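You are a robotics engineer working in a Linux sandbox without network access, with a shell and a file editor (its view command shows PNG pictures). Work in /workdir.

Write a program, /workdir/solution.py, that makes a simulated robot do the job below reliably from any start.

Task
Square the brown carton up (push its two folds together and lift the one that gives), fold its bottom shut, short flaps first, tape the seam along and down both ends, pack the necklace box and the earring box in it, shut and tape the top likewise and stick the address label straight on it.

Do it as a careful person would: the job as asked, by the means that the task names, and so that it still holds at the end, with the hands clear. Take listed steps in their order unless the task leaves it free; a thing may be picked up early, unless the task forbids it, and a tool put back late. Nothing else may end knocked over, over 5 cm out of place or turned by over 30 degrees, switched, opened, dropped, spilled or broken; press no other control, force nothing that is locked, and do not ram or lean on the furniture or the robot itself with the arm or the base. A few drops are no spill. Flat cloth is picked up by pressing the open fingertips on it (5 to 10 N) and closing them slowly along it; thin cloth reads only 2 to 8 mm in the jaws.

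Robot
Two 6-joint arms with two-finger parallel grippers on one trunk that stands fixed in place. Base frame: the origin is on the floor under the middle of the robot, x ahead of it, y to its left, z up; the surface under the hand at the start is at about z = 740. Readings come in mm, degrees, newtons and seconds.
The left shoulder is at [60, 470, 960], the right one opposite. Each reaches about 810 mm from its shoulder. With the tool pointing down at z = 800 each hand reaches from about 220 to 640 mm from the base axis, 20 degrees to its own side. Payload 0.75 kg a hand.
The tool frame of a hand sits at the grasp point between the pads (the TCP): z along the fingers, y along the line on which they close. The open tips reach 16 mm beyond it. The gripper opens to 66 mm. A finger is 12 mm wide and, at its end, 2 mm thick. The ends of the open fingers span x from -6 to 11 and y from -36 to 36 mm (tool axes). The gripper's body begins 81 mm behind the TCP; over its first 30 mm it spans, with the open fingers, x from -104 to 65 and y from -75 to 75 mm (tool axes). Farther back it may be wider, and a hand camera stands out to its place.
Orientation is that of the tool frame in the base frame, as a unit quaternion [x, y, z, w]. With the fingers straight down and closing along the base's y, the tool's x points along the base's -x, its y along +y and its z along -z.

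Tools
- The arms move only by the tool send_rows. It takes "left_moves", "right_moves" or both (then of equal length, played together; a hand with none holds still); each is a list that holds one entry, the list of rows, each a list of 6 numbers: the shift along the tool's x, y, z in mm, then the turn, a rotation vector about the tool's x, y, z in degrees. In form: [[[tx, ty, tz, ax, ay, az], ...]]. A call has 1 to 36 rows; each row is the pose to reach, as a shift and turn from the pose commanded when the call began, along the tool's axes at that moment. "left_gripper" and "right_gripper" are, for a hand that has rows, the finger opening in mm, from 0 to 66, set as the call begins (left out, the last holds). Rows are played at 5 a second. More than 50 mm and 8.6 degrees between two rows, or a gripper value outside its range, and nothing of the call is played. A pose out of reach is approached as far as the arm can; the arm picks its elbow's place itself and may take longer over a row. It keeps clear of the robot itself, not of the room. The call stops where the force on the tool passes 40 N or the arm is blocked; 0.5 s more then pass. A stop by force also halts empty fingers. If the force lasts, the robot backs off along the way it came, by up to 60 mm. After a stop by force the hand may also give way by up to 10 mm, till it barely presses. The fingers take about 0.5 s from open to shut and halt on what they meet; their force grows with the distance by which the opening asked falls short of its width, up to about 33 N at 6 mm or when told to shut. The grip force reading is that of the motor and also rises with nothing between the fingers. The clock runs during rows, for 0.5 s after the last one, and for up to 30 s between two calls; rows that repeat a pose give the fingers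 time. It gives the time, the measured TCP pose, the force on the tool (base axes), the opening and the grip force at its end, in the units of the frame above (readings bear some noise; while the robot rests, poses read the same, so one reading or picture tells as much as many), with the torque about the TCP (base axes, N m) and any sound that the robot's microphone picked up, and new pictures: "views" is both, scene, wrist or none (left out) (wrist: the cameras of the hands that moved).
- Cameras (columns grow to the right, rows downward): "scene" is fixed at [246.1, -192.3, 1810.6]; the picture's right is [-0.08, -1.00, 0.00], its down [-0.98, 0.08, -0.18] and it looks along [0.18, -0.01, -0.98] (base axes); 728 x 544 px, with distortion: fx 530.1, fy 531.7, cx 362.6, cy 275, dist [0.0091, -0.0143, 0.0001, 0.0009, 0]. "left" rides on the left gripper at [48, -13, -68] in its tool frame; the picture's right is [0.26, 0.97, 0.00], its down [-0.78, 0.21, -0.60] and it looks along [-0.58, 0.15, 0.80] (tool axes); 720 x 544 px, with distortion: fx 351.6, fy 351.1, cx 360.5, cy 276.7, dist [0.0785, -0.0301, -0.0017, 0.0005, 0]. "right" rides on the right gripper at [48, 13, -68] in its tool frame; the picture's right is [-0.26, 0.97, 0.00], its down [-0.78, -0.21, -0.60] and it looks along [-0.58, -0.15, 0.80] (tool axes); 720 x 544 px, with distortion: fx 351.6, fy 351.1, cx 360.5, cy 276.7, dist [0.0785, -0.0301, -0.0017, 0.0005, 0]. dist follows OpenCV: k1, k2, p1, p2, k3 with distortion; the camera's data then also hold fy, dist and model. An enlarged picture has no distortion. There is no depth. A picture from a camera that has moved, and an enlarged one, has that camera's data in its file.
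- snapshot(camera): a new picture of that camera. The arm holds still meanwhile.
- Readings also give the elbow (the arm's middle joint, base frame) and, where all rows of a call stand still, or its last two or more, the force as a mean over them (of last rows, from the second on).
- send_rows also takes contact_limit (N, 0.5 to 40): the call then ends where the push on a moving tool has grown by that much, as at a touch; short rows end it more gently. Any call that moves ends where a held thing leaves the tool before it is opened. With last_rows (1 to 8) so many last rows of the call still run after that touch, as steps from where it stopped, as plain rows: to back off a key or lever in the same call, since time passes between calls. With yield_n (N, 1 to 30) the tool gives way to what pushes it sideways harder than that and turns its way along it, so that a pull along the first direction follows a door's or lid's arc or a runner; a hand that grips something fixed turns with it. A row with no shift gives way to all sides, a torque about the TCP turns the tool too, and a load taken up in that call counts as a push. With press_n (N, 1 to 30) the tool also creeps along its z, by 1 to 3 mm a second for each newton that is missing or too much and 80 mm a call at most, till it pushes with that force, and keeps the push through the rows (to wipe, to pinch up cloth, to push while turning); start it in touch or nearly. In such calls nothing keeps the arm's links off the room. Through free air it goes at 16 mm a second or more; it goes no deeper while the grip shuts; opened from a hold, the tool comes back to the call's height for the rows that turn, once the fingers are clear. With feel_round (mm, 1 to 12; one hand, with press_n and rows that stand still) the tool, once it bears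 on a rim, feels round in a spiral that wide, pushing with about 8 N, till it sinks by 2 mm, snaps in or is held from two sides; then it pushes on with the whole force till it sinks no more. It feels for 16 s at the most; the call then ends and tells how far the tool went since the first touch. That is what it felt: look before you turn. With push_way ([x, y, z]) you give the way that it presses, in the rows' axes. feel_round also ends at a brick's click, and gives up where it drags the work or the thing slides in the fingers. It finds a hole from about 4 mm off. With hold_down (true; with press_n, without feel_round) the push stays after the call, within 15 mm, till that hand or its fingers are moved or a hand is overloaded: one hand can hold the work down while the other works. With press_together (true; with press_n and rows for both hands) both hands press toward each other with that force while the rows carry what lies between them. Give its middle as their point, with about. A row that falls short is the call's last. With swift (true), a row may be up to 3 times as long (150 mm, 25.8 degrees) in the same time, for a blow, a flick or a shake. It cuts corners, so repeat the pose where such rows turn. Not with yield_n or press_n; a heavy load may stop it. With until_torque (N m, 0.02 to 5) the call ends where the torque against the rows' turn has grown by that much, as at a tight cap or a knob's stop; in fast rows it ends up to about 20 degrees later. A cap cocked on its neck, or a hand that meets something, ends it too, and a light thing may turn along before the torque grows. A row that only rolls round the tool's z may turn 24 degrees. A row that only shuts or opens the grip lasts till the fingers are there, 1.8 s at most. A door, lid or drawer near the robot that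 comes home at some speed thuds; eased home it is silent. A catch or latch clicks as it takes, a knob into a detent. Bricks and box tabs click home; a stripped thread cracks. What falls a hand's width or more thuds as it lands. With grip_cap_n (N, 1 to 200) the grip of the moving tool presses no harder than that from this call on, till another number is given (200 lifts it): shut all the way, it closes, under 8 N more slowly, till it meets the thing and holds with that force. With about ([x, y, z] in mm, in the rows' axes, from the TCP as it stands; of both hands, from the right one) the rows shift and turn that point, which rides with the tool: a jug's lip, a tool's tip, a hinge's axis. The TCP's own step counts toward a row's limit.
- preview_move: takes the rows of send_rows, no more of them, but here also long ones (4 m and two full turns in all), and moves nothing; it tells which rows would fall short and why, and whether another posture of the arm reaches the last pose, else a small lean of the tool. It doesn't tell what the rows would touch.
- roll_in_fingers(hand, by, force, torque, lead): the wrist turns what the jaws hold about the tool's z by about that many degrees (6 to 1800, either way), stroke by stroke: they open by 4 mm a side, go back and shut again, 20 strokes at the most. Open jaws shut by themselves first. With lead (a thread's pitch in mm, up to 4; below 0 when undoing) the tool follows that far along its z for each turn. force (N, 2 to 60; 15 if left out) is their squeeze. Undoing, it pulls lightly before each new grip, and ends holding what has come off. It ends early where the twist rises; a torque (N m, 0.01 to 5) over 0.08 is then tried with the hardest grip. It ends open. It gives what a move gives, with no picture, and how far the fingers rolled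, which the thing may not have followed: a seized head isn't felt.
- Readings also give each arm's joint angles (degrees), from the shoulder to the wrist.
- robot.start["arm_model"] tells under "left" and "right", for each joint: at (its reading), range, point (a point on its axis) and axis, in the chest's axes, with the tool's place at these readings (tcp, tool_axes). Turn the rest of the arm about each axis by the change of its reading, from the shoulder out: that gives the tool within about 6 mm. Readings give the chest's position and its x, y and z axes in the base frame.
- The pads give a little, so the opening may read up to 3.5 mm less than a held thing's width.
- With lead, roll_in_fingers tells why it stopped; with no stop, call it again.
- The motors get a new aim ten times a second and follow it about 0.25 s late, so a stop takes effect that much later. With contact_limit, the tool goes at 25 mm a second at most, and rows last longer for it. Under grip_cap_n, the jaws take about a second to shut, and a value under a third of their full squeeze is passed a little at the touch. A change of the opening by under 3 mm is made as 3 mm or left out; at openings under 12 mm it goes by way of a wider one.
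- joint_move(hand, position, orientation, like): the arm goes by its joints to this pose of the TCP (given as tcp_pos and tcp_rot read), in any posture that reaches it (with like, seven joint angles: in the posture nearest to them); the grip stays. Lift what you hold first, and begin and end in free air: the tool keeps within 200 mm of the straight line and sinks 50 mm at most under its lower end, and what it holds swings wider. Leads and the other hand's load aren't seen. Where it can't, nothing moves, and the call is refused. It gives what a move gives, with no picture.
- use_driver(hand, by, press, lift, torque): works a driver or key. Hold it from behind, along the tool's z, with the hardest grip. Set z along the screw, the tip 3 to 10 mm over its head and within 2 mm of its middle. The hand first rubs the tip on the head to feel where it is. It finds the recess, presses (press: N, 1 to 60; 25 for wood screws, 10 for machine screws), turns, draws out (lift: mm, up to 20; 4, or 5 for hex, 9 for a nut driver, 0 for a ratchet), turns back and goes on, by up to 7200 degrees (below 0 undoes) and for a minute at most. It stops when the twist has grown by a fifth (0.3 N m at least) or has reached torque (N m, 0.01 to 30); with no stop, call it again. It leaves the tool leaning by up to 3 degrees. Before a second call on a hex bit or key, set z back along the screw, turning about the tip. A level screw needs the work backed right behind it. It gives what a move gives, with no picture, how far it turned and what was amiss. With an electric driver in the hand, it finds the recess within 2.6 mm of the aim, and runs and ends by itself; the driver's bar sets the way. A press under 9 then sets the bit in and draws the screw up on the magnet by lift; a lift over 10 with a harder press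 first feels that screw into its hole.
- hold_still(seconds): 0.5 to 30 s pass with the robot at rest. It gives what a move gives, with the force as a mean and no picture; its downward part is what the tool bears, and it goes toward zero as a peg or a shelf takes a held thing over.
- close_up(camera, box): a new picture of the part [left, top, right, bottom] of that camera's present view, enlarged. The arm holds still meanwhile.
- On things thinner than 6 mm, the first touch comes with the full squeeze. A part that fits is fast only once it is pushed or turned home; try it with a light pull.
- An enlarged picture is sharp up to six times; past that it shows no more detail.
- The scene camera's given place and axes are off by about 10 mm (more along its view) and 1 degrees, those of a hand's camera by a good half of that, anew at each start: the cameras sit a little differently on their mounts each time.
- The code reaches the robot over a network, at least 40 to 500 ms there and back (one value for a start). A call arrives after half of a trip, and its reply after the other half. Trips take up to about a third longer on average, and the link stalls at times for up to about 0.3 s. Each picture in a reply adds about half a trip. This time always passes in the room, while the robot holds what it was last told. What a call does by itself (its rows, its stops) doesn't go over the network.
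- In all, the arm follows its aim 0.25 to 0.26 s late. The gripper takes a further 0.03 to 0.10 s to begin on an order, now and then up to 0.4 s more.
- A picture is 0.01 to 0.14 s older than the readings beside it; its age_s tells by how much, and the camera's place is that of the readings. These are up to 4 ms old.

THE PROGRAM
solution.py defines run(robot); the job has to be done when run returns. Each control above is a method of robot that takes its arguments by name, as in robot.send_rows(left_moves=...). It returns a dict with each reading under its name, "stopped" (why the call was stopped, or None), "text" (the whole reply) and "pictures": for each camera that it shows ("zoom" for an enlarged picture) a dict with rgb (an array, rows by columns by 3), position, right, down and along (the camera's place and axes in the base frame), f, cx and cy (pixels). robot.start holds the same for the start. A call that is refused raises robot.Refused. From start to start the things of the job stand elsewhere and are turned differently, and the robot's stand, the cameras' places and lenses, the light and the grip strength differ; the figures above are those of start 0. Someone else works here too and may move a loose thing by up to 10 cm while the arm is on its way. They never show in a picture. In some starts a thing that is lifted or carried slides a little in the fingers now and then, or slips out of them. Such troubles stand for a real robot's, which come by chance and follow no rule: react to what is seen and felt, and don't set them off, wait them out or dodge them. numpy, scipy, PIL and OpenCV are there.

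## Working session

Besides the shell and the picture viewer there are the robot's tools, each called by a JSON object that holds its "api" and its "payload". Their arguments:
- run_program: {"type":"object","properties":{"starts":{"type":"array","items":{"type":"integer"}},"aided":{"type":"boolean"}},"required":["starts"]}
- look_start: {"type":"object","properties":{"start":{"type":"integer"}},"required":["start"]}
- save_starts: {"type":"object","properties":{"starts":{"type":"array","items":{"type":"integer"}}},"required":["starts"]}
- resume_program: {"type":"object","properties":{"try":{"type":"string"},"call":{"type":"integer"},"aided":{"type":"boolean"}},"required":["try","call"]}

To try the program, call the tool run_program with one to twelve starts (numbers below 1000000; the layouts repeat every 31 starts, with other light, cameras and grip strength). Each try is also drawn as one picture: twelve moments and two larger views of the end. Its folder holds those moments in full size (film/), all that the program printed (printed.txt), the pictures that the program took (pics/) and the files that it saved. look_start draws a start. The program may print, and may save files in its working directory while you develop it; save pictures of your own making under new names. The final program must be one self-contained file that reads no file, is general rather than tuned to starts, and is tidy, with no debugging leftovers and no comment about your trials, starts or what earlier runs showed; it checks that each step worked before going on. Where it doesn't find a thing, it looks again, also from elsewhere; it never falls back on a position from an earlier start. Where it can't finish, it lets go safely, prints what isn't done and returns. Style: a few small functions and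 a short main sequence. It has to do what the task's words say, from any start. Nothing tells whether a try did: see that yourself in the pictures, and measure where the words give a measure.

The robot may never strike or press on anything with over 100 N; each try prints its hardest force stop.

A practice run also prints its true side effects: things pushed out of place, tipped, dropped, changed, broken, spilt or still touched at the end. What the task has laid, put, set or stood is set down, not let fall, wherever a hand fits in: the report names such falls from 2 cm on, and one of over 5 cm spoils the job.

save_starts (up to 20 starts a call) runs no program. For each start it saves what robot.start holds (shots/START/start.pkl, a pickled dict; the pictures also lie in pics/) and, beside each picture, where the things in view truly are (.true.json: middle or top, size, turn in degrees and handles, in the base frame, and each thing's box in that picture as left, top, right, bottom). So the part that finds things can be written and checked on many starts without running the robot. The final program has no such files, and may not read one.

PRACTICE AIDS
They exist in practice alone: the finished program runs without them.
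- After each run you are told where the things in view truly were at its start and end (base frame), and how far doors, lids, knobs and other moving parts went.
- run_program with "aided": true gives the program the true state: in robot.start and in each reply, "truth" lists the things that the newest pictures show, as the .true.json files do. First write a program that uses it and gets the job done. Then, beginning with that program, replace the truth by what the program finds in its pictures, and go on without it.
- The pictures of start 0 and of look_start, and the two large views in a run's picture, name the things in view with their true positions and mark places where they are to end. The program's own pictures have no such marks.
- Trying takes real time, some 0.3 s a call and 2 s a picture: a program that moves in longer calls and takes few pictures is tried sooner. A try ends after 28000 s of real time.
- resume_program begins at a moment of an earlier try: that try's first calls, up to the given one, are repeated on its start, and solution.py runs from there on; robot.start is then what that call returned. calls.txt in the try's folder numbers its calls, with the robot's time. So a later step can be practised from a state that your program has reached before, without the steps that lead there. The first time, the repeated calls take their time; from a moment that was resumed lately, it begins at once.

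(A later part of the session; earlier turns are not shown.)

```bash
cd /workdir && cat src/s8_b_tape.py src/s9_main.py
```

```text
# ---------------------------------------------------------------- the tape gun

PADS = np.array([4, 0, 8.])
GUN_HELD = Gun().but(centre=PADS + ry(-53) @ [85, 18, 0], R=ry(-53))
AXLE = TOP + 12
WALL = END + 12
WAITING = (190, 105, 0, -150)


def gun_way(gun, raised, lean, height=0, spin=0):
    """The right hand on the handle, with the lying gun raised by so many degrees about its roller."""
    level = rz(gun.yaw)
    R = level @ ry(-lean) @ DOWN @ rz(spin)
    return gun.at(148, -18, 0) + level @ ry(raised) @ [-233, 0, 29] - R @ PADS + Z * (height - 29), R


def drag_gun(job, place, shares=(1,), spins=(0,)):
    """Take the lying gun by its handle and slide it to a place, or a share of the way. Gives it as it then lies."""
    bot = job.bot

    def way(gun, share, spin):
        return [gun_way(step, 0, 0, 0, spin) for step in blend(gun, place, np.linspace(0, share, 4))]

    def planner(gun):
        options = {key: [gun_way(gun, 0, 0, height, key[1]) for height in (100, 35)] + way(gun, *key)
                   for key in itertools.product(shares, spins)}
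        return [Plan('right', options, 66, job.room('tape gun'), cost=lambda share, spin: 25 * (1 - share) + spin / 30)]

    gun, plan = engage(job, 'tape gun', planner)
    bot.go('right', *plan.poses[1:3])
    bot.settle('right')
    bot.grip('right', 0)
    bot.grip('right', 0)
    if not 18 < bot.right.opening < 27:
        raise Trouble('the handle is not between the fingers')
    job.gun_home = job.gun_home or gun
    bot.go('right', *way(gun, *plan.key)[1:], speed=12, turn=4)
    job.things['tape gun'], = blend(gun, place, plan.key[:1])
    return job.things['tape gun']


def release_gun(job, *expected):
    job.bot.grip('right', 66)
    leave(job, ['right'], *expected, height=100)


def move_gun(job, place):
    release_gun(job, drag_gun(job, place, (1, .5, .25), (0, 180)))


def bring_gun(job, place):
    until(job, lambda: near(job.things['tape gun'], place, 25, 12), move_gun, place, tries=5)


def flip_gun(job):
    """Stand a gun that lies on its wrong side up, spin it half round and lay it down again."""
    bring_gun(job, job.raising_place)
    gun = drag_gun(job, job.raising_place)
    steps = ([(15, 20), (30, 45), (42, 48), (62, 28), (62, 28, 30)] + [(62, 0, 60, spin) for spin in range(0, 181, 45)]
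             + [(*step, 180) for step in ((62, 28, 30), (62, 28, 0), (38, 24, 0), (13, 10, 0), (0, 0, 0))])
    job.bot.go('right', *(gun_way(gun, *step) for step in steps), speed=10, turn=4)
    release_gun(job, *gun.placed(np.r_[gun.at(0, -36, 0)[:2], gun.yaw]).variants())


def hanging(gun):
    """The right hand with the gun hanging upright above where it was raised."""
    return gun_way(gun, 62, 66, 110)[0], gun_way(gun, 0, 37)[1]


def take_gun(job):
    """Stand the gun up on its roller, so that it comes to hang in the fingers at a slant."""
    bot = job.bot
    gun = drag_gun(job, job.raising_place)
    bot.go('right', *(gun_way(gun, *step) for step in ((15, 20), (30, 55), (42, 80), (50, 78), (62, 66))), speed=12, turn=4)
    bot.right.held = GUN_HELD
    del job.things['tape gun']
    bot.go('right', gun_way(gun, 62, 66, 50), hanging(gun), speed=10, turn=3)
    roll(job, WAITING, turn=3)


def put_gun_down(job):
    bot, gun = job.bot, Gun().placed(job.raising_place)
    bot.go('right', hanging(gun), gun_way(gun, 62, 66, 40), speed=15, turn=3)
    bot.go('right', gun_way(gun, 62, 66), speed=6)
    bot.right.held, job.things['tape gun'] = None, gun
    bot.go('right', *(gun_way(gun, *step) for step in ((50, 72), (38, 66), (26, 45), (13, 20), (0, 0))), speed=10, turn=4)
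    bot.go('right', *(gun_way(step, 0, 0) for step in blend(gun, job.gun_rest.place)[1:]), speed=12, turn=4)
    release_gun(job, job.gun_rest)


def see_gun_seat(job):
    """See how the gun has slid and turned in the plane between the fingers. It may be pried out of that plane a little."""
    arm = job.bot.right
    job.bot.settle('right')
    gun = arm.held.moved(*arm.pose)
    plane = gun.centre, gun.R @ rx(-90)
    evidences = [evidence.seen_from(*plane) for evidence in job.look_at(gun)]
    gun = gun.seen_from(*plane)
    pried = [gun.but(centre=gun.R @ (rz(angle) - np.eye(3)) @ [85, 18, 0], R=gun.R @ rz(angle)) for angle in (-5, -2.5, 0, 2.5, 5)]
    seen = best_fit(evidences, pried, 25, 15)
    if judge(evidences, seen.sketch(), seen.place)[0] < .3:
        raise Lost('the tape gun is not seen in the hand')
    arm.held = gun.placed(seen.place).moved(*plane).seen_from(*arm.pose)


def roller_at(carton, held, x, z, tilt, y=0, force=(0, 0), lean=0):
    """Tool pose and load with the roller's axle at x, z of the carton, pushed back by a force along x and z."""
    G, force = carton.R @ rx(lean) @ ry(tilt) @ np.column_stack([-Z, -X, Y]), carton.R @ [force[0], 0, force[1]]
    grip = held.R.T @ (PADS - held.centre)
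    lever = G @ (ROLLER - grip)
    prying = (cross(lever, force) + cross(G @ (held.middle - grip), -Z * held.weight)) @ G[:, 2] / 1000
    R = G @ rz(-4.5 * np.tanh(prying / .9) - .3 * prying) @ held.R.T
    return carton.at(x, y, z) - lever - R @ PADS, R, wrench(force, lever + R @ PADS)


def gun_room(carton, *stations):
    return [box.moved(*roller_at(carton, GUN_HELD, *station)[:2]) for station in stations for box in GUN_HELD.boxes() + GRIPPER]


def roll(job, *stations, **pace):
    """Take the roller through stations, leaning where the arm's reach asks for it. Gives how often tape came off."""
    bot, before = job.bot, len(job.bot.sounds)

    def reachable(station):
        poses = [roller_at(job.carton, bot.right.held, *station, lean=lean) for lean in (0, 2, 4, 6, 9, 12, -3, -6)]
        return next((pose for pose in poses if joint_margin(inverse('right', pose, bot.right.goal)) > 2), poses[0])

    bot.go('right', *map(reachable, stations), **pace)
    return bot.sounds[before:].count('rip')


def park_gun(job):
    """Take the gun from wherever it is at the carton to where it waits."""
    arm, carton = job.bot.right, job.carton
    x, y, z = carton.R.T @ (arm.held.moved(*arm.aim).at(*ROLLER) - carton.centre)
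    if x > END and y > -100:
        roll(job, (140, z + 3, 46), (145, 40, 36, -130), speed=10, turn=3)
    elif x < END:
        roll(job, (x - 12 * (x < -END), 90, 12, y), speed=10, turn=3)
    roll(job, WAITING, speed=12, turn=3)


def roll_on_wall(job, way, heights, tilt):
    """Run the roller along a short wall, harder each time, till the tape is heard to come off."""
    heard = 0
    for force in np.array([9.5, 11, 12.5]) + job.retries * .5:
        push = (0, (way * force, 0))
        heard += roll(job, (way * WALL, heights[0], tilt), (way * WALL, heights[0], tilt, *push), speed=5)
        heard += roll(job, (way * WALL, heights[1], tilt, *push), (way * (WALL + 2), heights[1], tilt), speed=4)
        if heard >= 2:
            return
        roll(job, *((way * (WALL + 14), z, tilt) for z in heights[::-1]), speed=8)


def roll_on_top(job, first, last, tilts):
    push = (0, (0, 10 + 2 * job.retries))
    roll(job, (first, AXLE + 1, tilts[0]), (first, AXLE, tilts[0], *push), (last, AXLE, tilts[1], *push), speed=5)


def tape_far_half(job):
    """With the flaps held at the near end, tape from the middle of the seam on and down the far wall."""
    if not job.carton.shut:
        shut_long_flaps(job)
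    hold_flaps(job)
    take_gun(job)
    roll(job, (50, 100, 20, -90), (15, 95, 25), turn=3)
    see_gun_seat(job)
    roll_on_top(job, 15, 102, (25, 28))
    roll(job, (104, AXLE + 4, 30), (WALL + 2, AXLE + 2, 42), (WALL + 6, 46, 50), speed=6, turn=3)
    roll_on_wall(job, 1, (46, 2), 50)
    park_gun(job)
    job.bot.left.busy = False
    if not leave(job, ['left'], job.carton, job.carton.folded(LONG_FLAPS, 43), height=80).shut:
        raise Trouble('the tape does not hold the flaps')


def steady_plan(job, carton):
    """The closed left hand on the flap beside the seam, clear of the gun's way up the near wall."""
    room = job.room() + gun_room(carton, (-140, 0, 0), (-122, 0, 8), (-122, 50, 8))
    return Plan('left', {(x, y, bearing, dip, turn): [tip_at(carton.at(x, y, TOP + z), aimed(carton.yaw + bearing, dip, turn)) for z in (32, 0)]
                         for x in (-50, -25, 0) for y in (25, 40, 55) for bearing in (-35, -50, -65) for dip in (35, 45, 55)
                         for turn in (0, 90, 180, -90)}, 0, room, cost=lambda x, y, *_: y / 2)


def tape_near_half(job):
    """Tape up the near wall and along the seam, onto the first piece."""
    bot = job.bot
    if not bot.right.held:
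        take_gun(job)
    job.withdraw()
    see_gun_seat(job)
    carton, plan = engage(job, 'carton', lambda carton: [steady_plan(job, carton)])
    bot.go('left', plan.poses[1], speed=6)
    bear_down(job, 20)
    roll(job, (-30, 90, 0, -140), (-155, 70, 0, -60), (-150, 5, 0), turn=3)
    bot.settle('right')
    roll_on_wall(job, -1, (4, 46), 2)
    roll(job, (-132, 50, 2), speed=4)
    bot.left.busy = False
    bot.go('left', plan.poses[0], shifted(plan.poses[0], carton.R @ [-30, 110, 40]), speed=12)
    roll(job, (-135, 85, 8), speed=10)
    job.measure(carton)
    roll(job, (-88, 85, 10), speed=10)
    bot.settle('right')
    roll_on_top(job, -88, 30, (10, 15))
    park_gun(job)


def is_taped(job, hand, middle, along):
    """Whether tape is seen all along a stretch of the seam, given by its middle and half its run in the carton's frame."""
    carton, outward = job.carton, Z if along[0] else X * np.sign(middle[0])
    points = carton.centre + (middle + np.multiply.outer(np.linspace(-1, 1, 9), along)[:, None]
                              + np.multiply.outer([-52, -44, 44, 52, -13, 13], Y)) @ carton.R.T
    if hand:
        target = carton.at(*middle)
        job.peer(hand, target, [target + rz(turn) @ carton.R @ outward * 230 + Z * 220
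                                for turn in (0, -20, -35, -50, -65)])
    view = job.bot.view(hand or 'scene')
    warmth = np.log(view.sample(points, cv2.GaussianBlur(view.rgb, (0, 0), 1)) + 15.) @ [1, 0, -1]
    return (warmth[:, 4:].min(1) > np.median(warmth[:, :4], 1) + .2).all()


def bare_ends(job):
    """The halves of the seam, 1 the far and -1 the near one, that lack tape on top or down their wall."""
    job.withdraw()
    if not job.carton.shut:
        return [1, -1]
    ends = ((1, 'right'), (-1, 'left'))
    bare = [way for way, _ in ends if not is_taped(job, None, np.array([way * 48, 0, TOP]), X * 48)]
    return bare + [way for way, hand in ends if way not in bare and not is_taped(job, hand, np.array([way * END, 0, 28]), Z * 16)]


# ---------------------------------------------------------------- the label

def label_grip(label, bearing, dip, turn, gap=0, height=0):
    """The left fingers above and below the free end of a label that lies level."""
    R = label.R @ ry(dip) @ aimed(bearing, 0, turn)
    return tip_at(label.at(-35, -bearing * .3, height) - R[:, 2] * gap, R)


def label_place(carton):
    return Label(carton.at(0, 38, TOP), carton.R)


def peel_label(job):
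    bot = job.bot

    def planner(feeder):
        return [Plan('left', {key: [label_grip(feeder, key[0], 15, key[1], *back) for back in ((40, 0), (0, 0), (0, 15), (10, 60))]
                              + [label_grip(label_place(job.carton), key[0], 24, key[1], 0, height) for height in (74, 8)]
                              for key in itertools.product((-45, -30, -15), (90, -90))}, 30, job.room(),
                     cost=lambda bearing, _: bearing / 5)]

    feeder, plan = engage(job, 'label feeder', planner)
    bot.go('left', plan.poses[1], speed=6)
    bot.settle('left', .8)
    bot.grip('left', 0)
    bot.left.held, job.label_hold = Label(feeder.centre, feeder.R).seen_from(*bot.left.pose), plan.key
    bot.go('left', plan.poses[2], speed=4)
    bot.go('left', plan.poses[3], speed=8)


def dab_plan(job, label, xs, room):
    return Plan('right', {key: [tip_at(label.at(x, 0, z), aimed(*key)) for x, z in [(xs[0], 33)] + [(x, 3) for x in xs]]
                          for key in itertools.product((20, 40, 60, 80), (60, 70, 80), (0, 90, 180, -90))}, 0, room)


def dab(job, label, plan, x, *stages):
    job.bot.go('right', *(tip_at(label.at(x, 0, z), aimed(*plan.key), Z * force) for z, force in stages), speed=7)


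def lay_label(job):
    """Hold the label over its flap, dab its far end down and let go of it."""
    bot, (bearing, turn) = job.bot, job.label_hold
    carton, plan = engage(job, 'carton', lambda carton: [Plan('left', {(): [
        label_grip(label_place(carton), bearing, 24, turn, 0, height) for height in (74, 38, 18, 8)]}, 0, job.room())])
    for pose in plan.poses[1:]:
        bot.go('left', pose, speed=5)
        bot.settle('left')
    label, bot.left.held = label_place(carton), None
    job.label = label
    dabs = dab_plan(job, label, [30], job.room() + bulk(bot.left))
    travel(bot, 'right', dabs.joints[0], job.room(), 0)
    dab(job, label, dabs, 30, (5, 0), (0, 6))
    bot.grip('left', 10)
    back = -label.R @ rz(bearing) @ X
    bot.go('left', shifted(plan.poses[-1], back * 25), speed=4)
    bot.go('left', shifted(plan.poses[-1], back * 70 + Z * 40), speed=8)
    job.withdraw(['left'])
    dab(job, label, dabs, 30, (33, 0))


def press_label(job):
    """Dab the label down from end to end and see that it lies straight."""
    label, xs = job.label, (38, 15, 0, -14, -28, -38)
    plan = dab_plan(job, label, xs, job.room())
    travel(job.bot, 'right', plan.joints[0], job.room(), 0)
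    for x in xs:
        dab(job, label, plan, x, (17, 0), (5, 0), (0, 6), (17, 0))
    carton = leave(job, ['right'], job.carton, height=90)
    job.label = job.measure(label_place(carton))
    if not near(job.label, label_place(carton).place, 30, 8):
        raise Trouble('the label is not straight')
# ---------------------------------------------------------------- the job

def until(job, done, action, *arguments, tries=3):
    """Repeat an action till its result is seen."""
    for _ in range(tries):
        if done():
            return
        action(job, *arguments)
    if not done():
        raise Trouble(f'{action.__name__.replace("_", " ")} did not work')


def get_ready(job):
    for hand in SIDE:
        job.bot.jump(hand)
    job.things.clear()
    job.leaflet = calibrate(job.bot, 50 * job.retries)
    job.fixed.append(job.leaflet)
    job.survey()


def make_room(job):
    choose_places(job)
    clear_the_way(job)


def bring_carton(job, place):
    until(job, lambda: not job.carton.lying, stand_up)
    within = (15, 5) if job.retries else (30, 9)
    until(job, lambda: near(job.carton, place, *within), carry if job.carton.upper[3] < 30 else slide_shut, place)


def square_carton(job):
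    if job.carton.shear < 20:
        until(job, lambda: near(job.carton, job.squaring_place, 18, 7), drag_flat)
    until(job, lambda: abs(job.carton.shear - 90) < 12, square_up)


def shut_and_tape(job, place):
    bring_carton(job, place)
    if min(job.carton.upper[1::2]) < 30:
        until(job, lambda: min(job.carton.upper[::2]) > 50, fold_short_flaps)
        for side in SHORT_FLAPS:
            crimp(job, side)
            until(job, lambda: job.carton.upper[side] > 80, crimp, side)
    bare = bare_ends(job)
    if 1 in bare:
        tape_far_half(job)
    if -1 in bare:
        tape_near_half(job)
    if bare:
        put_gun_down(job)
        job.measure(job.carton)
        if bare_ends(job):
            raise Trouble('a part of the seam has no tape')


def turn_carton(job):
    if not job.carton.lying and not job.carton.lower[0]:
        bring_carton(job, job.turning_place)
    until(job, lambda: job.carton.lower[0], turn_over)


def pack_boxes(job):
    for item, side in zip(ITEMS, (1, -1)):
        if item.name not in job.packed:
            bring_carton(job, job.top_place)
            until(job, lambda: max(job.carton.upper[1::2]) < -7, spread_long_flaps)
            pack_item(job, item.name, side)


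def shut_top(job):
    job.gun_rest = job.gun_home
    shut_and_tape(job, job.top_place)


def put_gun_back(job):
    until(job, lambda: job.things['tape gun'].R[2, 2] > 0, flip_gun)
    bring_gun(job, job.gun_rest.place)


def stick_label(job):
    if not job.label:
        if not job.bot.left.held:
            bring_carton(job, job.top_place)
            peel_label(job)
        lay_label(job)
    press_label(job)


STEPS = [('find the things', get_ready), ('make room', make_room), ('square the carton up', square_carton),
         ('fold and tape the bottom', lambda job: shut_and_tape(job, job.bottom_place)),
         ('turn the carton over', turn_carton), ('pack the two boxes', pack_boxes),
         ('fold and tape the top', shut_top), ('put the tape gun back', put_gun_back), ('stick the label on', stick_label)]


def let_go(job):
    """End all pressing and take the hands away. What they carry stays in them."""
    bot = job.bot
    for hand, arm in bot.arms.items():
        bot.jump(hand)
        if arm.held and arm.opening < 15 and not isinstance(arm.held, Label):
            job.things[arm.held.name], arm.held = arm.held.moved(*arm.pose).variants()[0], None
        arm.busy = False
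        if not arm.held and 1 < arm.opening < 60:
            with suppress(Trouble):
                bot.grip(hand, min(66, arm.opening + 35))
    for hand, arm in bot.arms.items():
        if isinstance(arm.held, Gun):
            park_gun(job)
        elif np.abs(arm.goal - WATCH[hand]).max() > 5:
            with suppress(Trouble):
                bot.go(hand, shifted(arm.aim, -25 * arm.aim[1][:, 2] * (not arm.held)), speed=8)
            with suppress(Trouble):
                rise(bot, [hand], 120 if arm.held else 70)
    job.withdraw()


def put_down(job):
    """Lay down the tape gun or a box that a hand still carries."""
    if job.bot.right.held:
        put_gun_down(job)
    if isinstance(job.bot.left.held, Item):
        set_item_down(job)


def recover(job):
    """After a mishap, free the hands and find everything again."""
    let_go(job)
    for thing in [job.things[name] for name in ('carton', 'tape gun', *(item.name for item in ITEMS)) if name in job.things]:
        if not (isinstance(thing, Item) and job.carton.lower[0] and is_packed(job, thing)):
            try:
                job.measure(*thing.variants())
            except Lost:
                job.search(*thing.variants(), reach=300)
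    put_down(job)
    if job.gun_home:
        put_gun_back(job)


def attempt(job, step, most=4):
    for job.retries in range(most):
        try:
            if job.retries:
                recover(job)
            return step(job)
        except Trouble as trouble:
            if job.retries == most - 1:
                raise
            print(f'Trying again: {trouble}.')


def run(robot):
    job = Job(robot)
    for done, (_, step) in enumerate(STEPS):
        try:
            attempt(job, step)
        except Exception as trouble:
            for action in (let_go, put_down):
                with suppress(Trouble):
                    action(job)
            print(f'Stopped: {trouble}. Not done: {", ".join(what for what, _ in STEPS[done:])}.')
            return
    print('The carton is packed, taped and labelled.')
```

```bash
cd /workdir && cat src/s4_calib.py src/dv_run.py src/dv_hooks.py src/dv_b1.py lg mkr mks; cat dev/vw.py | head -90
```

```text
# ---------------------------------------------------------------- calibration on the leaflet

PARKED = {'left': np.array([-10., -25, 110, 0, 90, 0]), 'right': np.array([-25., -25, 110, 0, 90, 0])}
GLANCES = {'right': [((280, -480, 1160), -50), ((470, -480, 1160), 100), ((280, 50, 1040), 150),
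                     ((280, 50, 1160), 50), ((280, -80, 1040), -50)],
           'left': [((470, 120, 1040), 0), ((380, 120, 1160), -100), ((280, -150, 1160), -100),
                    ((470, -20, 940), 0), ((280, -20, 1160), 150)]}
ERROR_SPREAD = np.array([1, .6, .6, 2, 2, 3, 8, 8, 8, .5, .5] * 2 + [15, 15, 15, 1.2, 1.2, 1.2, 150, 15, .05])


def camera_mount(hand):
    s = SIDE[hand]
    return np.array([48, -13 * s, -68]), frame([-.58, .15 * s, .8], np.array([-.78, .21 * s, -.6]))


def eye_pose(hand, place, target, roll=0, dip=12):
    """Tool pose that puts the hand's camera at the place, with the target so many degrees above its axis."""
    offset, mount = camera_mount(hand)
    R = frame(np.subtract(target, place), Z) @ rz(roll) @ rx(-dip) @ mount.T
    return place - R @ offset, R


def leaflet_axes(yaw=0, slope=30):
    return rz(yaw) @ ry(slope) @ frame(X, -Z)


def match_spots(a, b, spots):
    """Where spots of one grey picture lie in another that is nearly aligned with it."""
    def peak(before, at, after):
        return .5 * (before - after) / min(before - 2 * at + after, -1e-9)

    found = []
    for x, y in spots:
        fit = cv2.matchTemplate(b[y - 15:y + 16, x - 15:x + 16], a[y - 11:y + 12, x - 11:x + 12], cv2.TM_CCOEFF_NORMED)
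        j, i = np.unravel_index(fit.argmax(), fit.shape)
        if fit[j, i] > .9 and 0 < min(i, j) and max(i, j) < 8:
            found.append([(x, y), (x + i - 4 + peak(*fit[j, i - 1:i + 2]), y + j - 4 + peak(*fit[j - 1:j + 2, i]))])
    return np.array(found, float).reshape(-1, 2, 2).transpose(1, 0, 2)


def match_leaflet(first, view, leaflet):
    """Pixels of the same spots of the leaflet in two views, or None."""
    size = np.array([760, 520])
    grid = np.dstack(np.meshgrid(*map(np.arange, size))).astype(float)

    def place(xy):
        return leaflet[0] + (xy - size / 2) @ leaflet[1][:, :2].T

    def flat(source, xy):
        return cv2.cvtColor(source.sample(place(xy)), cv2.COLOR_RGB2GRAY)

    def mapping(here, there, within):
        H, good = cv2.findHomography(here, there, cv2.RANSAC, within) if len(here) >= 15 else (None, None)
        return (H, good.ravel() > 0) if H is not None and good.sum() >= 15 else (None, None)

    a, sift = flat(first, grid), cv2.SIFT_create(contrastThreshold=.02)
    (keys_a, marks_a), (keys_b, marks_b) = (sift.detectAndCompute(image, None) for image in (a, flat(view, grid)))
    if min(len(keys_a), len(keys_b)) < 20:
        return None
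    pairs = [m for m, second in cv2.BFMatcher().knnMatch(marks_a, marks_b, 2) if m.distance < .8 * second.distance]
    H, _ = mapping(np.array([keys_a[m.queryIdx].pt for m in pairs]), np.array([keys_b[m.trainIdx].pt for m in pairs]), 2)
    spots = cv2.goodFeaturesToTrack(a, 300, .02, 9).reshape(-1, 2).astype(int)
    spots = spots[((spots >= 16) & (spots < size - 16)).all(1)]
    for _ in range(2):
        if H is None:
            return None
        b = flat(view, cv2.perspectiveTransform(grid, H))
        here, there = match_spots(*(cv2.GaussianBlur(image, (0, 0), 1) for image in (a, b)), spots)
        there = cv2.perspectiveTransform(there[None], H)[0] if len(there) else there
        H, good = mapping(here, there, .7)
    return None if H is None else (first.pixels(place(here[good])), view.pixels(place(there[good])))


def fit_errors(first, matches, middle):
    """Joint offsets and camera errors for each camera, the leaflet's plane, and the miss that remains in pixels."""
    def errors(x):
        return {'left': (x[:6], x[6:11]), 'right': (x[11:17], x[17:22]), 'scene': (None, x[22:28])}

    def spots(x, pixels):
        normal = leaflet_axes(x[29], 30 + x[30])[:, 2]
        return first.on_plane(pixels, middle + x[28] * X, normal, first.corrected(*errors(x)[first.camera]))

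    def misses(scaled):
        x = scaled * ERROR_SPREAD
        return np.concatenate([(view.pixels(spots(x, here), view.corrected(*errors(x)[view.camera])) - there).ravel()
                               for view, here, there in matches] + [scaled])

    rough = least_squares(misses, np.zeros(len(ERROR_SPREAD)), max_nfev=15)
    fit = least_squares(misses, rough.x, loss='soft_l1', f_scale=.5, max_nfev=15)
    x = fit.x * ERROR_SPREAD
    points = spots(x, np.vstack([here for _, here, _ in matches]))
    return errors(x), (np.median(points, 0), leaflet_axes(x[29], 30 + x[30])), np.median(np.abs(fit.fun))


def calibrate(bot, aside):
    """Look at the leaflet from many postures to learn how joints and cameras truly stand. Gives its bulk."""
    leaflet, matches = (np.array([740., -200, 870]), leaflet_axes()), []

    def glance(hand, place, roll, dip=12):
        for q in postures(hand, *eye_pose(hand, place, leaflet[0], roll, dip))[:1]:
            if joint_margin(q) > 2:
                bot.swing({hand: q})
                return bot.view(hand)
        return None

    def add(view):
        match = view and match_leaflet(first, view, leaflet)
        matches.extend([(view, *match)] if match else [])

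    bot.swing(PARKED)
    first = glance('right', (300, aside - 250, 1040), 0, 20)
    for hand, glances in GLANCES.items():
        for place, roll in glances:
            add(glance(hand, place, roll))
            if len(matches) == 2:
                leaflet = fit_errors(first, matches, leaflet[0])[1]
        bot.swing({hand: PARKED[hand]})
    add(bot.view('scene', bot.view().box_round(Box(*leaflet, (440, 320, 0)).skin())))
    cameras = [view.camera for view, _, _ in matches]
    if min(cameras.count('left'), cameras.count('right'), 3 * cameras.count('scene')) < 3:
        raise Trouble('the leaflet was not seen well enough to calibrate the cameras')
    errors, leaflet, miss = fit_errors(first, matches, leaflet[0])
    if miss > .8:
        raise Trouble('the views of the leaflet do not agree')
    for hand, arm in bot.arms.items():
        change = errors[hand][0] - arm.offsets
        arm.q, arm.goal, (arm.offsets, arm.mount) = arm.q + change, arm.goal + change, errors[hand]
    bot.scene_error = errors['scene'][1]
    point, axes = leaflet
    return Box(point + axes[:, 1] * (TABLE + 133 - point[2]) / axes[2, 1], axes, (500, 305, 10))


# ---- DEV RUNNER
import sys
def freeze(o):
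    if isinstance(o, (Box, Arm, View)): return {'__c': type(o).__name__, 'v': {k: freeze(v) for k, v in vars(o).items() if k != 'rgb'}}
    if isinstance(o, dict): return {k: freeze(v) for k, v in o.items()}
    if isinstance(o, list): return [freeze(v) for v in o]
    return copy.deepcopy(o)
def thaw(o):
    if isinstance(o, dict) and '__c' in o:
        c = globals()[o['__c']]; n = c.__new__(c); vars(n).update(thaw(o['v'])); return n
    if isinstance(o, dict): return {k: thaw(v) for k, v in o.items()}
    if isinstance(o, list): return [thaw(v) for v in o]
    return o
CPS = {}
def checkpoint(job, name):
    log = job.bot.robot
    CPS[log.n] = (log.step, name, freeze({k: v for k, v in vars(job).items() if k != 'bot'}), freeze({k: v for k, v in vars(job.bot).items() if k not in ('robot', 'left', 'right')}))
def restore(job, run, call):
    cps = pickle.load(open(f'/workdir/runs/{run}/cps.pkl', 'rb')); step, name, j, b = cps[max(k for k in cps if k <= call)]
    vars(job).update(thaw(j)); vars(job.bot).update(thaw(b)); job.bot.left, job.bot.right = job.bot.arms.values()
    log = job.bot.robot; log.n = call
    r = log.start if 'left_tcp_pos' in log.start else log.hold_still(seconds=.5)
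    for a in job.bot.arms.values(): a.read(r)
    if call not in cps:
        for h in SIDE: job.bot.jump(h)
    return step
TNAME = {'label': 'address label', 'label feeder': 'address label', 'tape gun': 'red tape gun', 'carton': 'brown carton'}
def versus(thing, T):
    t = T.get(TNAME.get(thing.name, thing.name))
    if thing.name != 'carton':
        if t is None: return 'no truth'
        d = thing.place-np.r_[t['centre'][:2], t['yaw']+90*(thing.name != 'tape gun')]; d[2] = wrap(d[2], 180)
        return f'err {d}' + (f" tilt {t['tilt']}" if t['tilt'] else '')
    walls = [thing.at(*thing.wall(s)[0]) for s in range(4)]
    ds = [min((walls[s]-T[n]['centre'] for s in ss), key=norm) for n, ss in (('brown carton', (1, 3)), ('back wall', (1, 3)), ('left wall', (0, 2)), ('right wall', (0, 2))) if n in T]
    up = ['-']*4
    for n, f in T.items():
        if n.endswith('flap'):
            s, e = min(((s, e) for s in range(4) for e in (1, -1)), key=lambda k: norm(thing.at(*thing.flap(k[0], 0, k[1])[0])-f['pivot']))
            if e == 1: up[s] = round(f['now'])
    return (f"err {np.mean(ds, 0) if ds else ''} yaw {wrap(thing.yaw-t['yaw'], 180) if t else 99:.1f} tilt {t and t['tilt']} shear {thing.shear}/{T.get('left wall', {}).get('now')}"
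            f" flaps {[a if a is None else round(a) for a in thing.upper]}/{up}").replace("'", '')
def callers(skip=2):
    f = sys._getframe(skip); out = []
    while f and f.f_code.co_name != 'run':
        if f.f_code.co_name not in ('<lambda>', 'planner', '<listcomp>', 'wrapped', 'until', 'attempt'): out.append(f.f_code.co_name)
        f = f.f_back
    return out
LOG = []
def note(log, *words): LOG.append(f'{log.n} {log.t:.0f}s '+' '.join(str(w) for w in words))
_judge, _measure, _plan, _best_fit = judge, Job.measure, Plan.__init__, best_fit
FITS = []; MOVED = {}
def judge(evidences, sketch, place):
    global JUDGED; JUDGED = _judge(evidences, sketch, place); return JUDGED
def best_fit(evidences, guesses, reach, turn):
    r = _best_fit(evidences, guesses, reach, turn); FITS.append(([e.view.index for e in evidences], freeze(list(guesses)), freeze(r), reach, turn, callers())); return r
def _logged_measure(self, *guesses):
    log = self.bot.robot; first = len(log.views)
    try: return _measure(self, *guesses)
    finally:
        T = {}
        for v in log.views[first:]: T.update(v['truth'])
        th = thaw(FITS[-1][2])
        note(log, f'  F{len(FITS)-1}', '<'.join(callers()[:2]), th.name[:6], th.place.round(), 'q%.2f s%.1f' % JUDGED, ''.join(v['camera'][0] for v in log.views[first:]), versus(th, T))
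        for o in self.things.values():
            t = T.get(TNAME.get(o.name, o.name))
            if t and o.name not in ('carton', 'label feeder', th.name) and norm(o.centre[:2]-t['centre'][:2]) > 18 and MOVED.get(o.name) != t['centre']:
                MOVED[o.name] = t['centre']; note(log, '  MOVED', o.name, o.place, t['centre'], t['yaw'], t['tilt'])
Job.measure = _logged_measure
def _logged_plan(self, *a, **k):
    _plan(self, *a, **k)
    note(THE_LOG, '    plan', next(c for c in callers() if c not in ('engage', 'push_plan', 'fold_plan')), self.hand[0], round(self.score), str(tuple(np.round(x).astype(int).tolist() for x in self.key if not isinstance(x, Box))).replace(' ', ''))
Plan.__init__ = _logged_plan
def wrapped(name):
    f = globals()[name]
    def wrapped(job, *a, **k):
        checkpoint(job, name); note(job.bot.robot, name.upper(), *[x for x in a if isinstance(x, (int, str))]); return f(job, *a, **k)
    wrapped.__name__ = name; globals()[name] = wrapped
for _n in 'drag_flat square_up stand_up carry slide_shut turn_over fold_short_flaps crimp spread_long_flaps shut_long_flaps hold_flaps drag_gun flip_gun pick_item set_item_down tape_far_half tape_near_half put_gun_down bare_ends peel_label lay_label press_label recover'.split(): wrapped(_n)
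_roll = roll
def roll(job, *s, **k):
    r = _roll(job, *s, **k)
    if any(len(x) > 4 for x in s): note(job.bot.robot, '    roll', s[-1][:2], 'rips', r, 'e', job.carton.R.T@(job.bot.right.pose[0]-job.bot.right.aim[0]))
    return r
_seat = see_gun_seat
def see_gun_seat(job):
    log = job.bot.robot; arm = job.bot.right
    try: _seat(job)
    finally:
        t = log.truth.get('red tape gun'); g = arm.held.moved(*arm.pose); d = arm.held.seen_from(GUN_HELD.centre, GUN_HELD.R)
        note(log, '  seat', d.centre, 'turn %.1f' % heading(d.R[[0, 2], 0]), 'q%.2f s%.1f' % JUDGED, t and f"err in gun {g.R.T@(g.centre-t['centre'])} truth {t['yaw']} {t['tilt']} {t['foot_top_z']}")
        FITS[-1] = (FITS[-1][0], freeze([GUN_HELD.moved(*arm.pose)]), freeze(g), 0, 0, ['seat']); LOG[-1] += f' F{len(FITS)-1}'
_taped, _packed, _attempt, _settle = is_taped, is_packed, attempt, Bot.settle
def is_taped(job, hand, middle, along):
    r = _taped(job, hand, middle, along); note(job.bot.robot, '    taped', hand, middle, r, 'view', len(job.bot.robot.views)-1); return r
def is_packed(job, item):
    r = _packed(job, item); log = job.bot.robot; t = log.truth.get(item.name)
    note(log, '    packed', item.name, r, t and (job.carton.R.T@(t['centre']-job.carton.centre), wrap(t['yaw']+90-job.carton.yaw, 180), t['tilt'])); return r
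def settle(self, hand, *a):
    _settle(self, hand, *a); arm = self.arms[hand]
    if isinstance(arm.held, Label):
        l = arm.held.moved(*arm.pose); THE_JOB.look_at(l); t = self.robot.truth.get('address label')
        note(self.robot, '    label at', l.centre, round(l.yaw), 'view', len(self.robot.views)-1, t and (t['centre'], t['yaw'], t['tilt'], t['foot_top_z']))
Bot.settle = settle
def loud(f):
    def wrapped(job):
        try: return f(job)
        except Exception as e:
            log = job.bot.robot; where = [f'{x.name}:{x.lineno}' for x in traceback.extract_tb(e.__traceback__) if x.name not in ('wrapped', '<lambda>', 'until')]
            note(log, 'TROUBLE', repr(e), where); print(f'  call {log.n}', [w.split(':')[0] for w in where][-4:])
            if not isinstance(e, Trouble): traceback.print_exc()
            for cam in ('scene', 'left', 'right'): job.bot.view(cam)
            note(log, '  views', len(log.views)-3, {k: (t['centre'], t['yaw'], t['tilt']) for k, t in getattr(log, 'last', {}).items() if k in ('red tape gun', 'necklace box', 'earring box', 'brown carton')})
            raise
    return wrapped
recover = loud(recover)
def run(robot):
    global THE_LOG, THE_JOB
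    log = THE_LOG = Log(robot); job = THE_JOB = Job(log); first = restore(job, *RESUME) if RESUME else 0; t0 = time.time()
    try:
        for log.step in range(first, LAST):
            what, step = STEPS[log.step]; log.tag = what; checkpoint(job, what); note(log, '==', log.step, what)
            attempt(job, loud(step), 1+RECOVER)
            if log.step == 0: note(log, 'edges', job.front, job.left_edge)
        checkpoint(job, 'end'); print('ALL STEPS RAN')
    except Exception as e:
        print('FAILED', log.step, what, repr(e))
    finally:
        import resource
        print('calls', log.n, 'robot s', round(log.t), 'real s', round(time.time()-t0), 'cpu', round(time.process_time()), 'MB', resource.getrusage(0).ru_maxrss//1024)
        dump_views(log); pickle.dump(CPS, open('cps.pkl', 'wb')); pickle.dump(FITS, open('fits.pkl', 'wb')); open('log.txt', 'w').write('\n'.join(LOG)+'\n')
# ---- DEV HOOKS
import pickle, time, copy, traceback, os
np.set_printoptions(precision=1, suppress=True, linewidth=200)
class Log:
    def __init__(self, robot):
        self.robot = robot; self.start = robot.start; self.Refused = robot.Refused; self.n = 0; self.truth = {}; self.t = robot.start.get('t', 0); self.views = []
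        self.took(robot.start)
    def took(self, r):
        if 'truth' in r: self.last = {t['name'].replace('brown carton ', ''): t for t in r['truth']}; self.truth.update(self.last)
        if r.get('t'): self.t = r['t']
    def __getattr__(self, name):
        def f(**kw):
            try: r = getattr(self.robot, name)(**kw)
            finally: self.n += 1
            self.took(r); self.reply = r
            if r.get('stopped'): print(f'  STOP {self.t:.0f}s call {self.n}', str(r['stopped'])[:90])
            if 'short' in r['text']: print(f'  SHORT {self.t:.0f}s call {self.n}', [l[:150] for l in r['text'].split('\n') if 'short' in l])
            return r
        return f
_view = Bot.view
def _logged_view(self, camera='scene', box=None):
    v = _view(self, camera, box); log = self.robot
    if isinstance(log, Log):
        d = dict(vars(v)); d['rgb'] = None; d.update(truth=copy.deepcopy(getattr(log, 'last', {})), zoom=box is not None, call=log.n, tag=getattr(log, 'tag', ''), t=log.t)
        log.views.append(d); v.index = len(log.views)-1
    return v
Bot.view = _logged_view
def dump_views(log): pickle.dump(log.views, open('views.pkl', 'wb'))
_follow = Bot.follow
def follow(self, paths, **k):
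    _follow(self, paths, **k)
    if 'square_up' in callers()[:2] and 'rise' not in callers()[:2] and any(len(p[-1]) > 2 and norm(p[-1][2]) > 2 for p in paths.values()):
        self.view(); T = self.robot.last; w = T.get('left wall') or T.get('right wall') or {}
        note(self.robot, '    sq', w.get('now'), T.get('brown carton', {}).get('centre'), *(f'{h[0]}e{a.pose[0]-a.aim[0]}' for h, a in self.arms.items()))
Bot.follow = follow
_room = STEPS[1][1]
def room_and_flip(job):
    _room(job)
    if abs(job.bot.robot.start['left_tcp_pos'][0]-FLIP_AT) < .3 and not job.retries:
        flip_gun(job); note(job.bot.robot, 'FLIPPED', job.things['tape gun'].R[2, 2]); put_gun_back(job)
STEPS[1] = (STEPS[1][0], room_and_flip)
FLIP_AT = 379.3
#!/bin/sh
# ./lg RUN FROMCALL TOCALL [grep -v pattern]
awk -v a=$2 -v b=$3 '$1>=a && $1<=b' /workdir/runs/$1/log.txt | grep -v "${4:-   plan }" | sed -e 's/  */ /g' -e 's/\[ /[/g' -e 's/\. / /g' -e 's/\.\]/]/g' -e 's/\.0\b//g' -e 's/, /,/g' -e 's/ shear [0-9]*\/None//' -e 's/tilt 90 //' -e 's/engage</e</; s/leave</l</; s/ carton / /' -e 's/^\([0-9]*\) [0-9]*s/\1/' | cut -c1-${W:-150}
#!/bin/sh
# ./mkr [RUN CALL] ; env LAST, RECOVER
cd /workdir; R=None; [ -n "$1" ] && R="('$1', $2)"
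(cat src/s[0-9]_*.py src/dv_hooks.py src/dv_run.py; echo "RESUME = $R; LAST = ${LAST:-len(STEPS)}; RECOVER = ${RECOVER:-2}"; [ -n "$EXTRA" ] && cat src/dv_$EXTRA.py) > solution.py; python3 -m py_compile solution.py
#!/bin/sh
cd /workdir; cat src/s[0-9]_*.py $(for f in "$@"; do echo src/dv_$f.py; done) > solution.py; python3 -m py_compile solution.py
import sys,glob,pickle,cv2
sys.path.insert(0,'/workdir')
from mont import mont
import re,json
for f in sorted(glob.glob('/workdir/src/s[0-9]_*.py')): exec(compile(open(f).read(),f,'exec'))
np.set_printoptions(precision=1, suppress=True, linewidth=200)
def load_views(run):
    d=glob.glob(f'/workdir/runs/{run}')[0]; L=pickle.load(open(d+'/views.pkl','rb'))
    fs=sorted(glob.glob(d+'/pics/*.png'),key=lambda f:int(f.split('/')[-1].split('_')[0]))
    fs=[f for f in fs if not f.split('/')[-1].startswith('000')][-len(L):] if len(L) else []
    out=[]
    for f,s in zip(fs,L):
        v=View.__new__(View); vars(v).update(s); v.file=f; v.rgb=np.ascontiguousarray(cv2.imread(f)[...,::-1]); out.append(v)
        j=json.load(open(f[:-4]+'.json')) if not hasattr(v,'lens') else None
        if j is None: v.K=np.array([[v.focal[0],0,v.middle[0]],[0,v.focal[1],v.middle[1]],Z])
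        else: v.lens=np.array(j.get('dist',np.zeros(5)),float)
        v.rgb=cv2.undistort(v.rgb,v.K,v.lens)
        assert f.endswith(('zoom' if v.zoom else v.camera)+'.png'),(f,v.camera)
    return out
def draw(v,lines=(),dots=None,sc=1,gain=1,text=None,col=(255,255,0)):
    im=cv2.convertScaleAbs(cv2.resize(v.rgb[...,::-1],None,fx=sc,fy=sc,interpolation=cv2.INTER_AREA if sc<1 else cv2.INTER_CUBIC),alpha=gain)
    for L in lines:
        uv=(v.pixels(np.array(L,float))+.5)*sc-.5
        if np.abs(uv).max()<5e3: cv2.polylines(im,[np.round(uv*8).astype(np.int32)],False,col,1,cv2.LINE_AA,3)
    if dots is not None:
        for u in np.round((v.pixels(dots)+.5)*sc-.5).astype(int): cv2.circle(im,tuple(int(x) for x in u),1,col,-1)
    if text is not None: cv2.putText(im,str(text),(4,16),0,.55,(0,255,255),2)
    return im
def save(ims,cols): cv2.imwrite('/workdir/pics/a.png',mont(ims,cols))
def all_truth(views):
    T={}
    for v in views: T.update(v.truth)
    return T
def over(v,thing,sc=1,crop=True,gain=1,pad=15):
    pts,kinds,w=thing.sketch().marks(v,thing.place); P=pts[kinds<DIRECTIONS]
    im=cv2.convertScaleAbs(cv2.resize(v.rgb[...,::-1],None,fx=sc,fy=sc,interpolation=cv2.INTER_AREA if sc<1 else cv2.INTER_CUBIC),alpha=gain)
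    uv=np.round((v.pixels(P)+.5)*sc-.5).astype(int); ok=(uv>=0).all(1)&(uv<im.shape[1::-1]).all(1)
    for u in uv[ok]: cv2.rectangle(im,(int(u[0]),int(u[1])),(int(u[0])+1,int(u[1])+1),(255,255,0),-1)
    if crop and ok.any(): lo=np.maximum(uv[ok].min(0)-pad,0); hi=uv[ok].max(0)+pad; im=im[lo[1]:hi[1],lo[0]:hi[0]]
    return im
def tile(ims,width=1500):
    rows=[[]]
    for im in ims:
        if sum(i.shape[1]+4 for i in rows[-1])+im.shape[1]>width and rows[-1]: rows.append([])
        rows[-1].append(im)
    out=np.zeros((sum(max(i.shape[0] for i in r)+4 for r in rows),max(sum(i.shape[1]+4 for i in r) for r in rows),3),np.uint8); y=0
    for r in rows:
        x=0
        for i in r: out[y:y+i.shape[0],x:x+i.shape[1]]=i; x+=i.shape[1]+4
        y+=max(i.shape[0] for i in r)+4
    cv2.imwrite('/workdir/pics/a.png',out)
def thaw(o):
    if isinstance(o, dict) and '__c' in o:
        c = globals()[o['__c']]; n = c.__new__(c); vars(n).update(thaw(o['v'])); return n
    if isinstance(o, dict): return {k: thaw(v) for k, v in o.items()}
    if isinstance(o, list): return [thaw(v) for v in o]
    return o
_V={}
def get_fit(run,k):
    if run not in _V: _V.clear(); _V[run]=load_views(run),pickle.load(open(f'/workdir/runs/{run}/fits.pkl','rb'))
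    V,F=_V[run]; idx,g,r,reach,turn,who=F[k]
    return [V[i] for i in idx if i>=0],thaw(g),thaw(r)
def show_fit(run,ks,sc=.7,thing=None,width=1500):
    ims=[]
    for k in ks:
        vs,g,r=get_fit(run,k); ims+=[over(v,thing or r,sc,gain=1.2) for v in vs]
    tile(ims,width)
```

```bash
cd /workdir && nproc && free -g | head -2 && echo "--- 27"; grep -n "== 5" runs/091_start27/log.txt; W=170 ./lg 091_start27 0 2000 | awk '/== 5/,/== 6/'; echo "--- 22"; W=170 ./lg 091_start22 0 2000 | awk '/== 5/,/== 6/'
```

```text
2
               total        used        free      shared  buff/cache   available
Mem:               3           0           3           0           0           3
--- 27
102:342 897s == 5 pack the two boxes
342 == 5 pack the two boxes
342 CARRY
346 F42 e<move_by_flap [420 -88 -85] q0.68 s1.5 rls err [4.2 -2 0.2] yaw 0.1 shear 91.5/88.3 flaps [-3,3,0,0]/[0,1,0,1]
358 F43 l<move_by_flap [393 -39 -50] q0.77 s2.8 rls err [3.7 -2.4 0.2] yaw 0 shear 91.5/None flaps [0,0,0,0]/[-,-,0,0]
358 SPREAD_LONG_FLAPS
363 F44 e<spread_long_flaps [394 -39 -50] q0.67 s1.4 rls err [3.7 -1.8 0.2] yaw -0.2 shear 91.5/88.3 flaps [0,0,0,0]/[0,1,0,0]
371 F45 l<spread_long_flaps [406 -27 -50] q0.77 s2.7 rls err [4 -1.7 0.2] yaw -0.1 shear 91.5/None flaps [0,-15,0,-15]/[-,-,0,-16]
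371 PICK_ITEM necklace box
375 F46 e<pick_item neckla [388 327 -46] q0.91 s1.9 rls err [6.3 -1.8 0.2]
381 F47 pick_item<pack_item neckla [389 327 -46] q0.87 s1.7 rls err [6.7 -1.8 0.2]
390 F48 e<pack_item [407 -29 -51] q0.79 s1.2 rls err [4.2 -2.9 0.2] yaw -0.7 shear 91.5/88.3 flaps [0,-15,0,-15]/[0,-15,0,-16]
401 F49 is_packed<is_packed [406 -27 -50] q0.76 s2.8 rls err [4 -1.4 0.2] yaw -0.1 shear 91.5/None flaps [0,-15,0,-15]/[-,-,0,-16]
404 packed necklace box True (array([-1.5,29.5,-26.2]),np.float64(0.14924807933573447),1)
404 PICK_ITEM earring box
411 F51 e<pick_item earrin [405 246 39] q0.12 s0 rlsrls err [96 -1.2 16.2]
411 TROUBLE Lost('the earring box is not seen') ['pack_boxes:2170','pack_item:1466','pick_item:1406','engage:1288','_logged_measure:2352','measure:1241']
414 views 173 {'brown carton': ([460,25,792],-50,90),'necklace box': ([428,-7,766],40,1),'earring box': ([309,247,757],113,0)}
414 RECOVER
422 F52 recover [406 -27 -50] q0.76 s2.8 rls err [4 -1.4 0.2] yaw -0.1 shear 91.5/None flaps [0,-15,0,-15]/[-,-,0,-16]
424 F53 recover tape g [501 -521 4] q0.76 s1.5 ls no truth
427 F54 is_packed<is_packed [406 -27 -50] q0.76 s2.8 rls err [4 -1.7 0.2] yaw -0.1 shear 91.5/None flaps [0,-15,0,-15]/[-,-,0,-]
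430 packed earring box True (array([-273 ,101.3,-35.2]),np.float64(73.09145098429417),0)
430 == 6 fold and tape the top
--- 22
396 == 5 pack the two boxes
396 CARRY
400 F51 e<move_by_flap [410 -87 -86] q0.63 s1.9 rls err [-1 -0.7 0.2] yaw 0.6 shear 91.5/87.7 flaps [0,0,3,0]/[0,1,0,1]
413 F52 l<move_by_flap [392 -43 -49] q0.64 s2.8 rls err [-2.9 -1 0.2] yaw -0.1 flaps [0,0,3,0]/[-,-,0,0]
413 SPREAD_LONG_FLAPS
418 F53 e<spread_long_flaps [393 -43 -48] q0.65 s1.3 rls err [-0.1 -1.4 0.2] yaw 0.9 shear 91.5/87.7 flaps [0,0,0,0]/[0,1,0,0]
426 F54 l<spread_long_flaps [402 -33 -49] q0.65 s2.8 rls err [-1.3 -2.3 0.2] yaw 0.1 shear 91.5/None flaps [0,-18,0,-15]/[-,-,0,-16]
426 PICK_ITEM necklace box
430 F55 e<pick_item neckla [344 348 -90] q0.92 s1.1 rls err [-0.8 0.8 -0.2]
436 F56 pick_item<pack_item neckla [345 333 -89] q0.65 s1 rls err [-0.1 -14.2 0.7]
436 TROUBLE Lost('the necklace box has moved') ['pack_boxes:2170','pack_item:1466','pick_item:1410']
439 views 183 {'brown carton': ([460,21,792],-49,90),'necklace box': ([345,347,755],0,0),'earring box': ([451,307,757],72,0)}
439 RECOVER
447 F57 recover [402 -33 -49] q0.66 s2.8 rls err [-1 -1.8 0.2] yaw 0.1 shear 91.5/None flaps [0,-18,0,-15]/[-,-,0,-16]
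448 F58 recover tape g [495 -519 4] q0.84 s1 l no truth
451 F59 is_packed<is_packed [402 -33 -49] q0.66 s2.8 rls err [-1 -2.2 0.2] yaw 0.1 shear 91.5/None flaps [0,-18,0,-15]/[-,-,0,-16]
454 packed necklace box False (array([-324.2,206.6,-37.2]),np.float64(-41.1094138053993),0)
456 F60 recover neckla [344 345 -91] q0.91 s1.1 rs err [-0.5 -1.8 -0.6]
459 F61 is_packed<is_packed [403 -33 -49] q0.67 s2.8 rls err [-0.6 -1.8 0.2] yaw 0.1 shear 91.5/None flaps [0,-18,0,-15]/[-,-,0,-16]
462 packed earring box False (array([-224.3,259.6,-35.2]),np.float64(30.8905861946007),0)
464 F62 recover earrin [451 307 -18] q0.93 s1 rs err [0.4 -0.1 -0.1]
464 PICK_ITEM necklace box
468 F63 e<pick_item neckla [344 348 -90] q0.92 s1.1 rls err [-0.9 1.1 0.4]
473 F64 pick_item<pack_item neckla [345 333 -90] q0.68 s1.1 rls err [0.5 -14 -0 ]
473 TROUBLE Lost('the necklace box has moved') ['pack_boxes:2170','pack_item:1466','pick_item:1410']
476 views 212 {'brown carton': ([460,21,792],-49,90),'necklace box': ([345,347,755],0,0),'earring box': ([451,307,757],72,0)}
476 RECOVER
484 F65 recover [402 -33 -49] q0.65 s2.8 rls err [-1.4 -2.2 0.2] yaw 0.1 shear 91.5/None flaps [0,-18,0,-15]/[-,-,0,-16]
485 F66 recover tape g [493 -518 4] q0.82 s1 l no truth
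488 F67 is_packed<is_packed [403 -32 -49] q0.68 s2.8 rls err [-0.8 -1.4 0.2] yaw 0.1 shear 91.5/None flaps [0,-18,0,-15]/[-,-,0,-16]
491 packed necklace box False (array([-323.7,205.9,-37.2]),np.float64(-41.1094138053993),0)
493 F68 recover neckla [345 345 -90] q0.89 s1.1 rs err [0.1 -1.6 -0 ]
496 F69 is_packed<is_packed [403 -33 -49] q0.67 s2.8 rls err [-0.8 -1.8 0.2] yaw 0.1 shear 91.5/None flaps [0,-18,0,-15]/[-,-,0,-16]
499 packed earring box False (array([-224.2,259.7,-35.2]),np.float64(30.8905861946007),0)
501 F70 recover earrin [451 306 -18] q0.93 s1 rs err [0 -1.3 -0.1]
501 PICK_ITEM necklace box
505 F71 e<pick_item neckla [345 346 -90] q0.87 s1.2 rls err [0.5 -1 -0 ]
510 F72 pick_item<pack_item neckla [345 333 -90] q0.64 s1.2 rls err [-0.3 -13.5 -0 ]
510 TROUBLE Lost('the necklace box has moved') ['pack_boxes:2170','pack_item:1466','pick_item:1410']
513 views 241 {'brown carton': ([460,21,792],-49,90),'necklace box': ([345,347,755],0,0),'earring box': ([451,307,757],72,0)}
```

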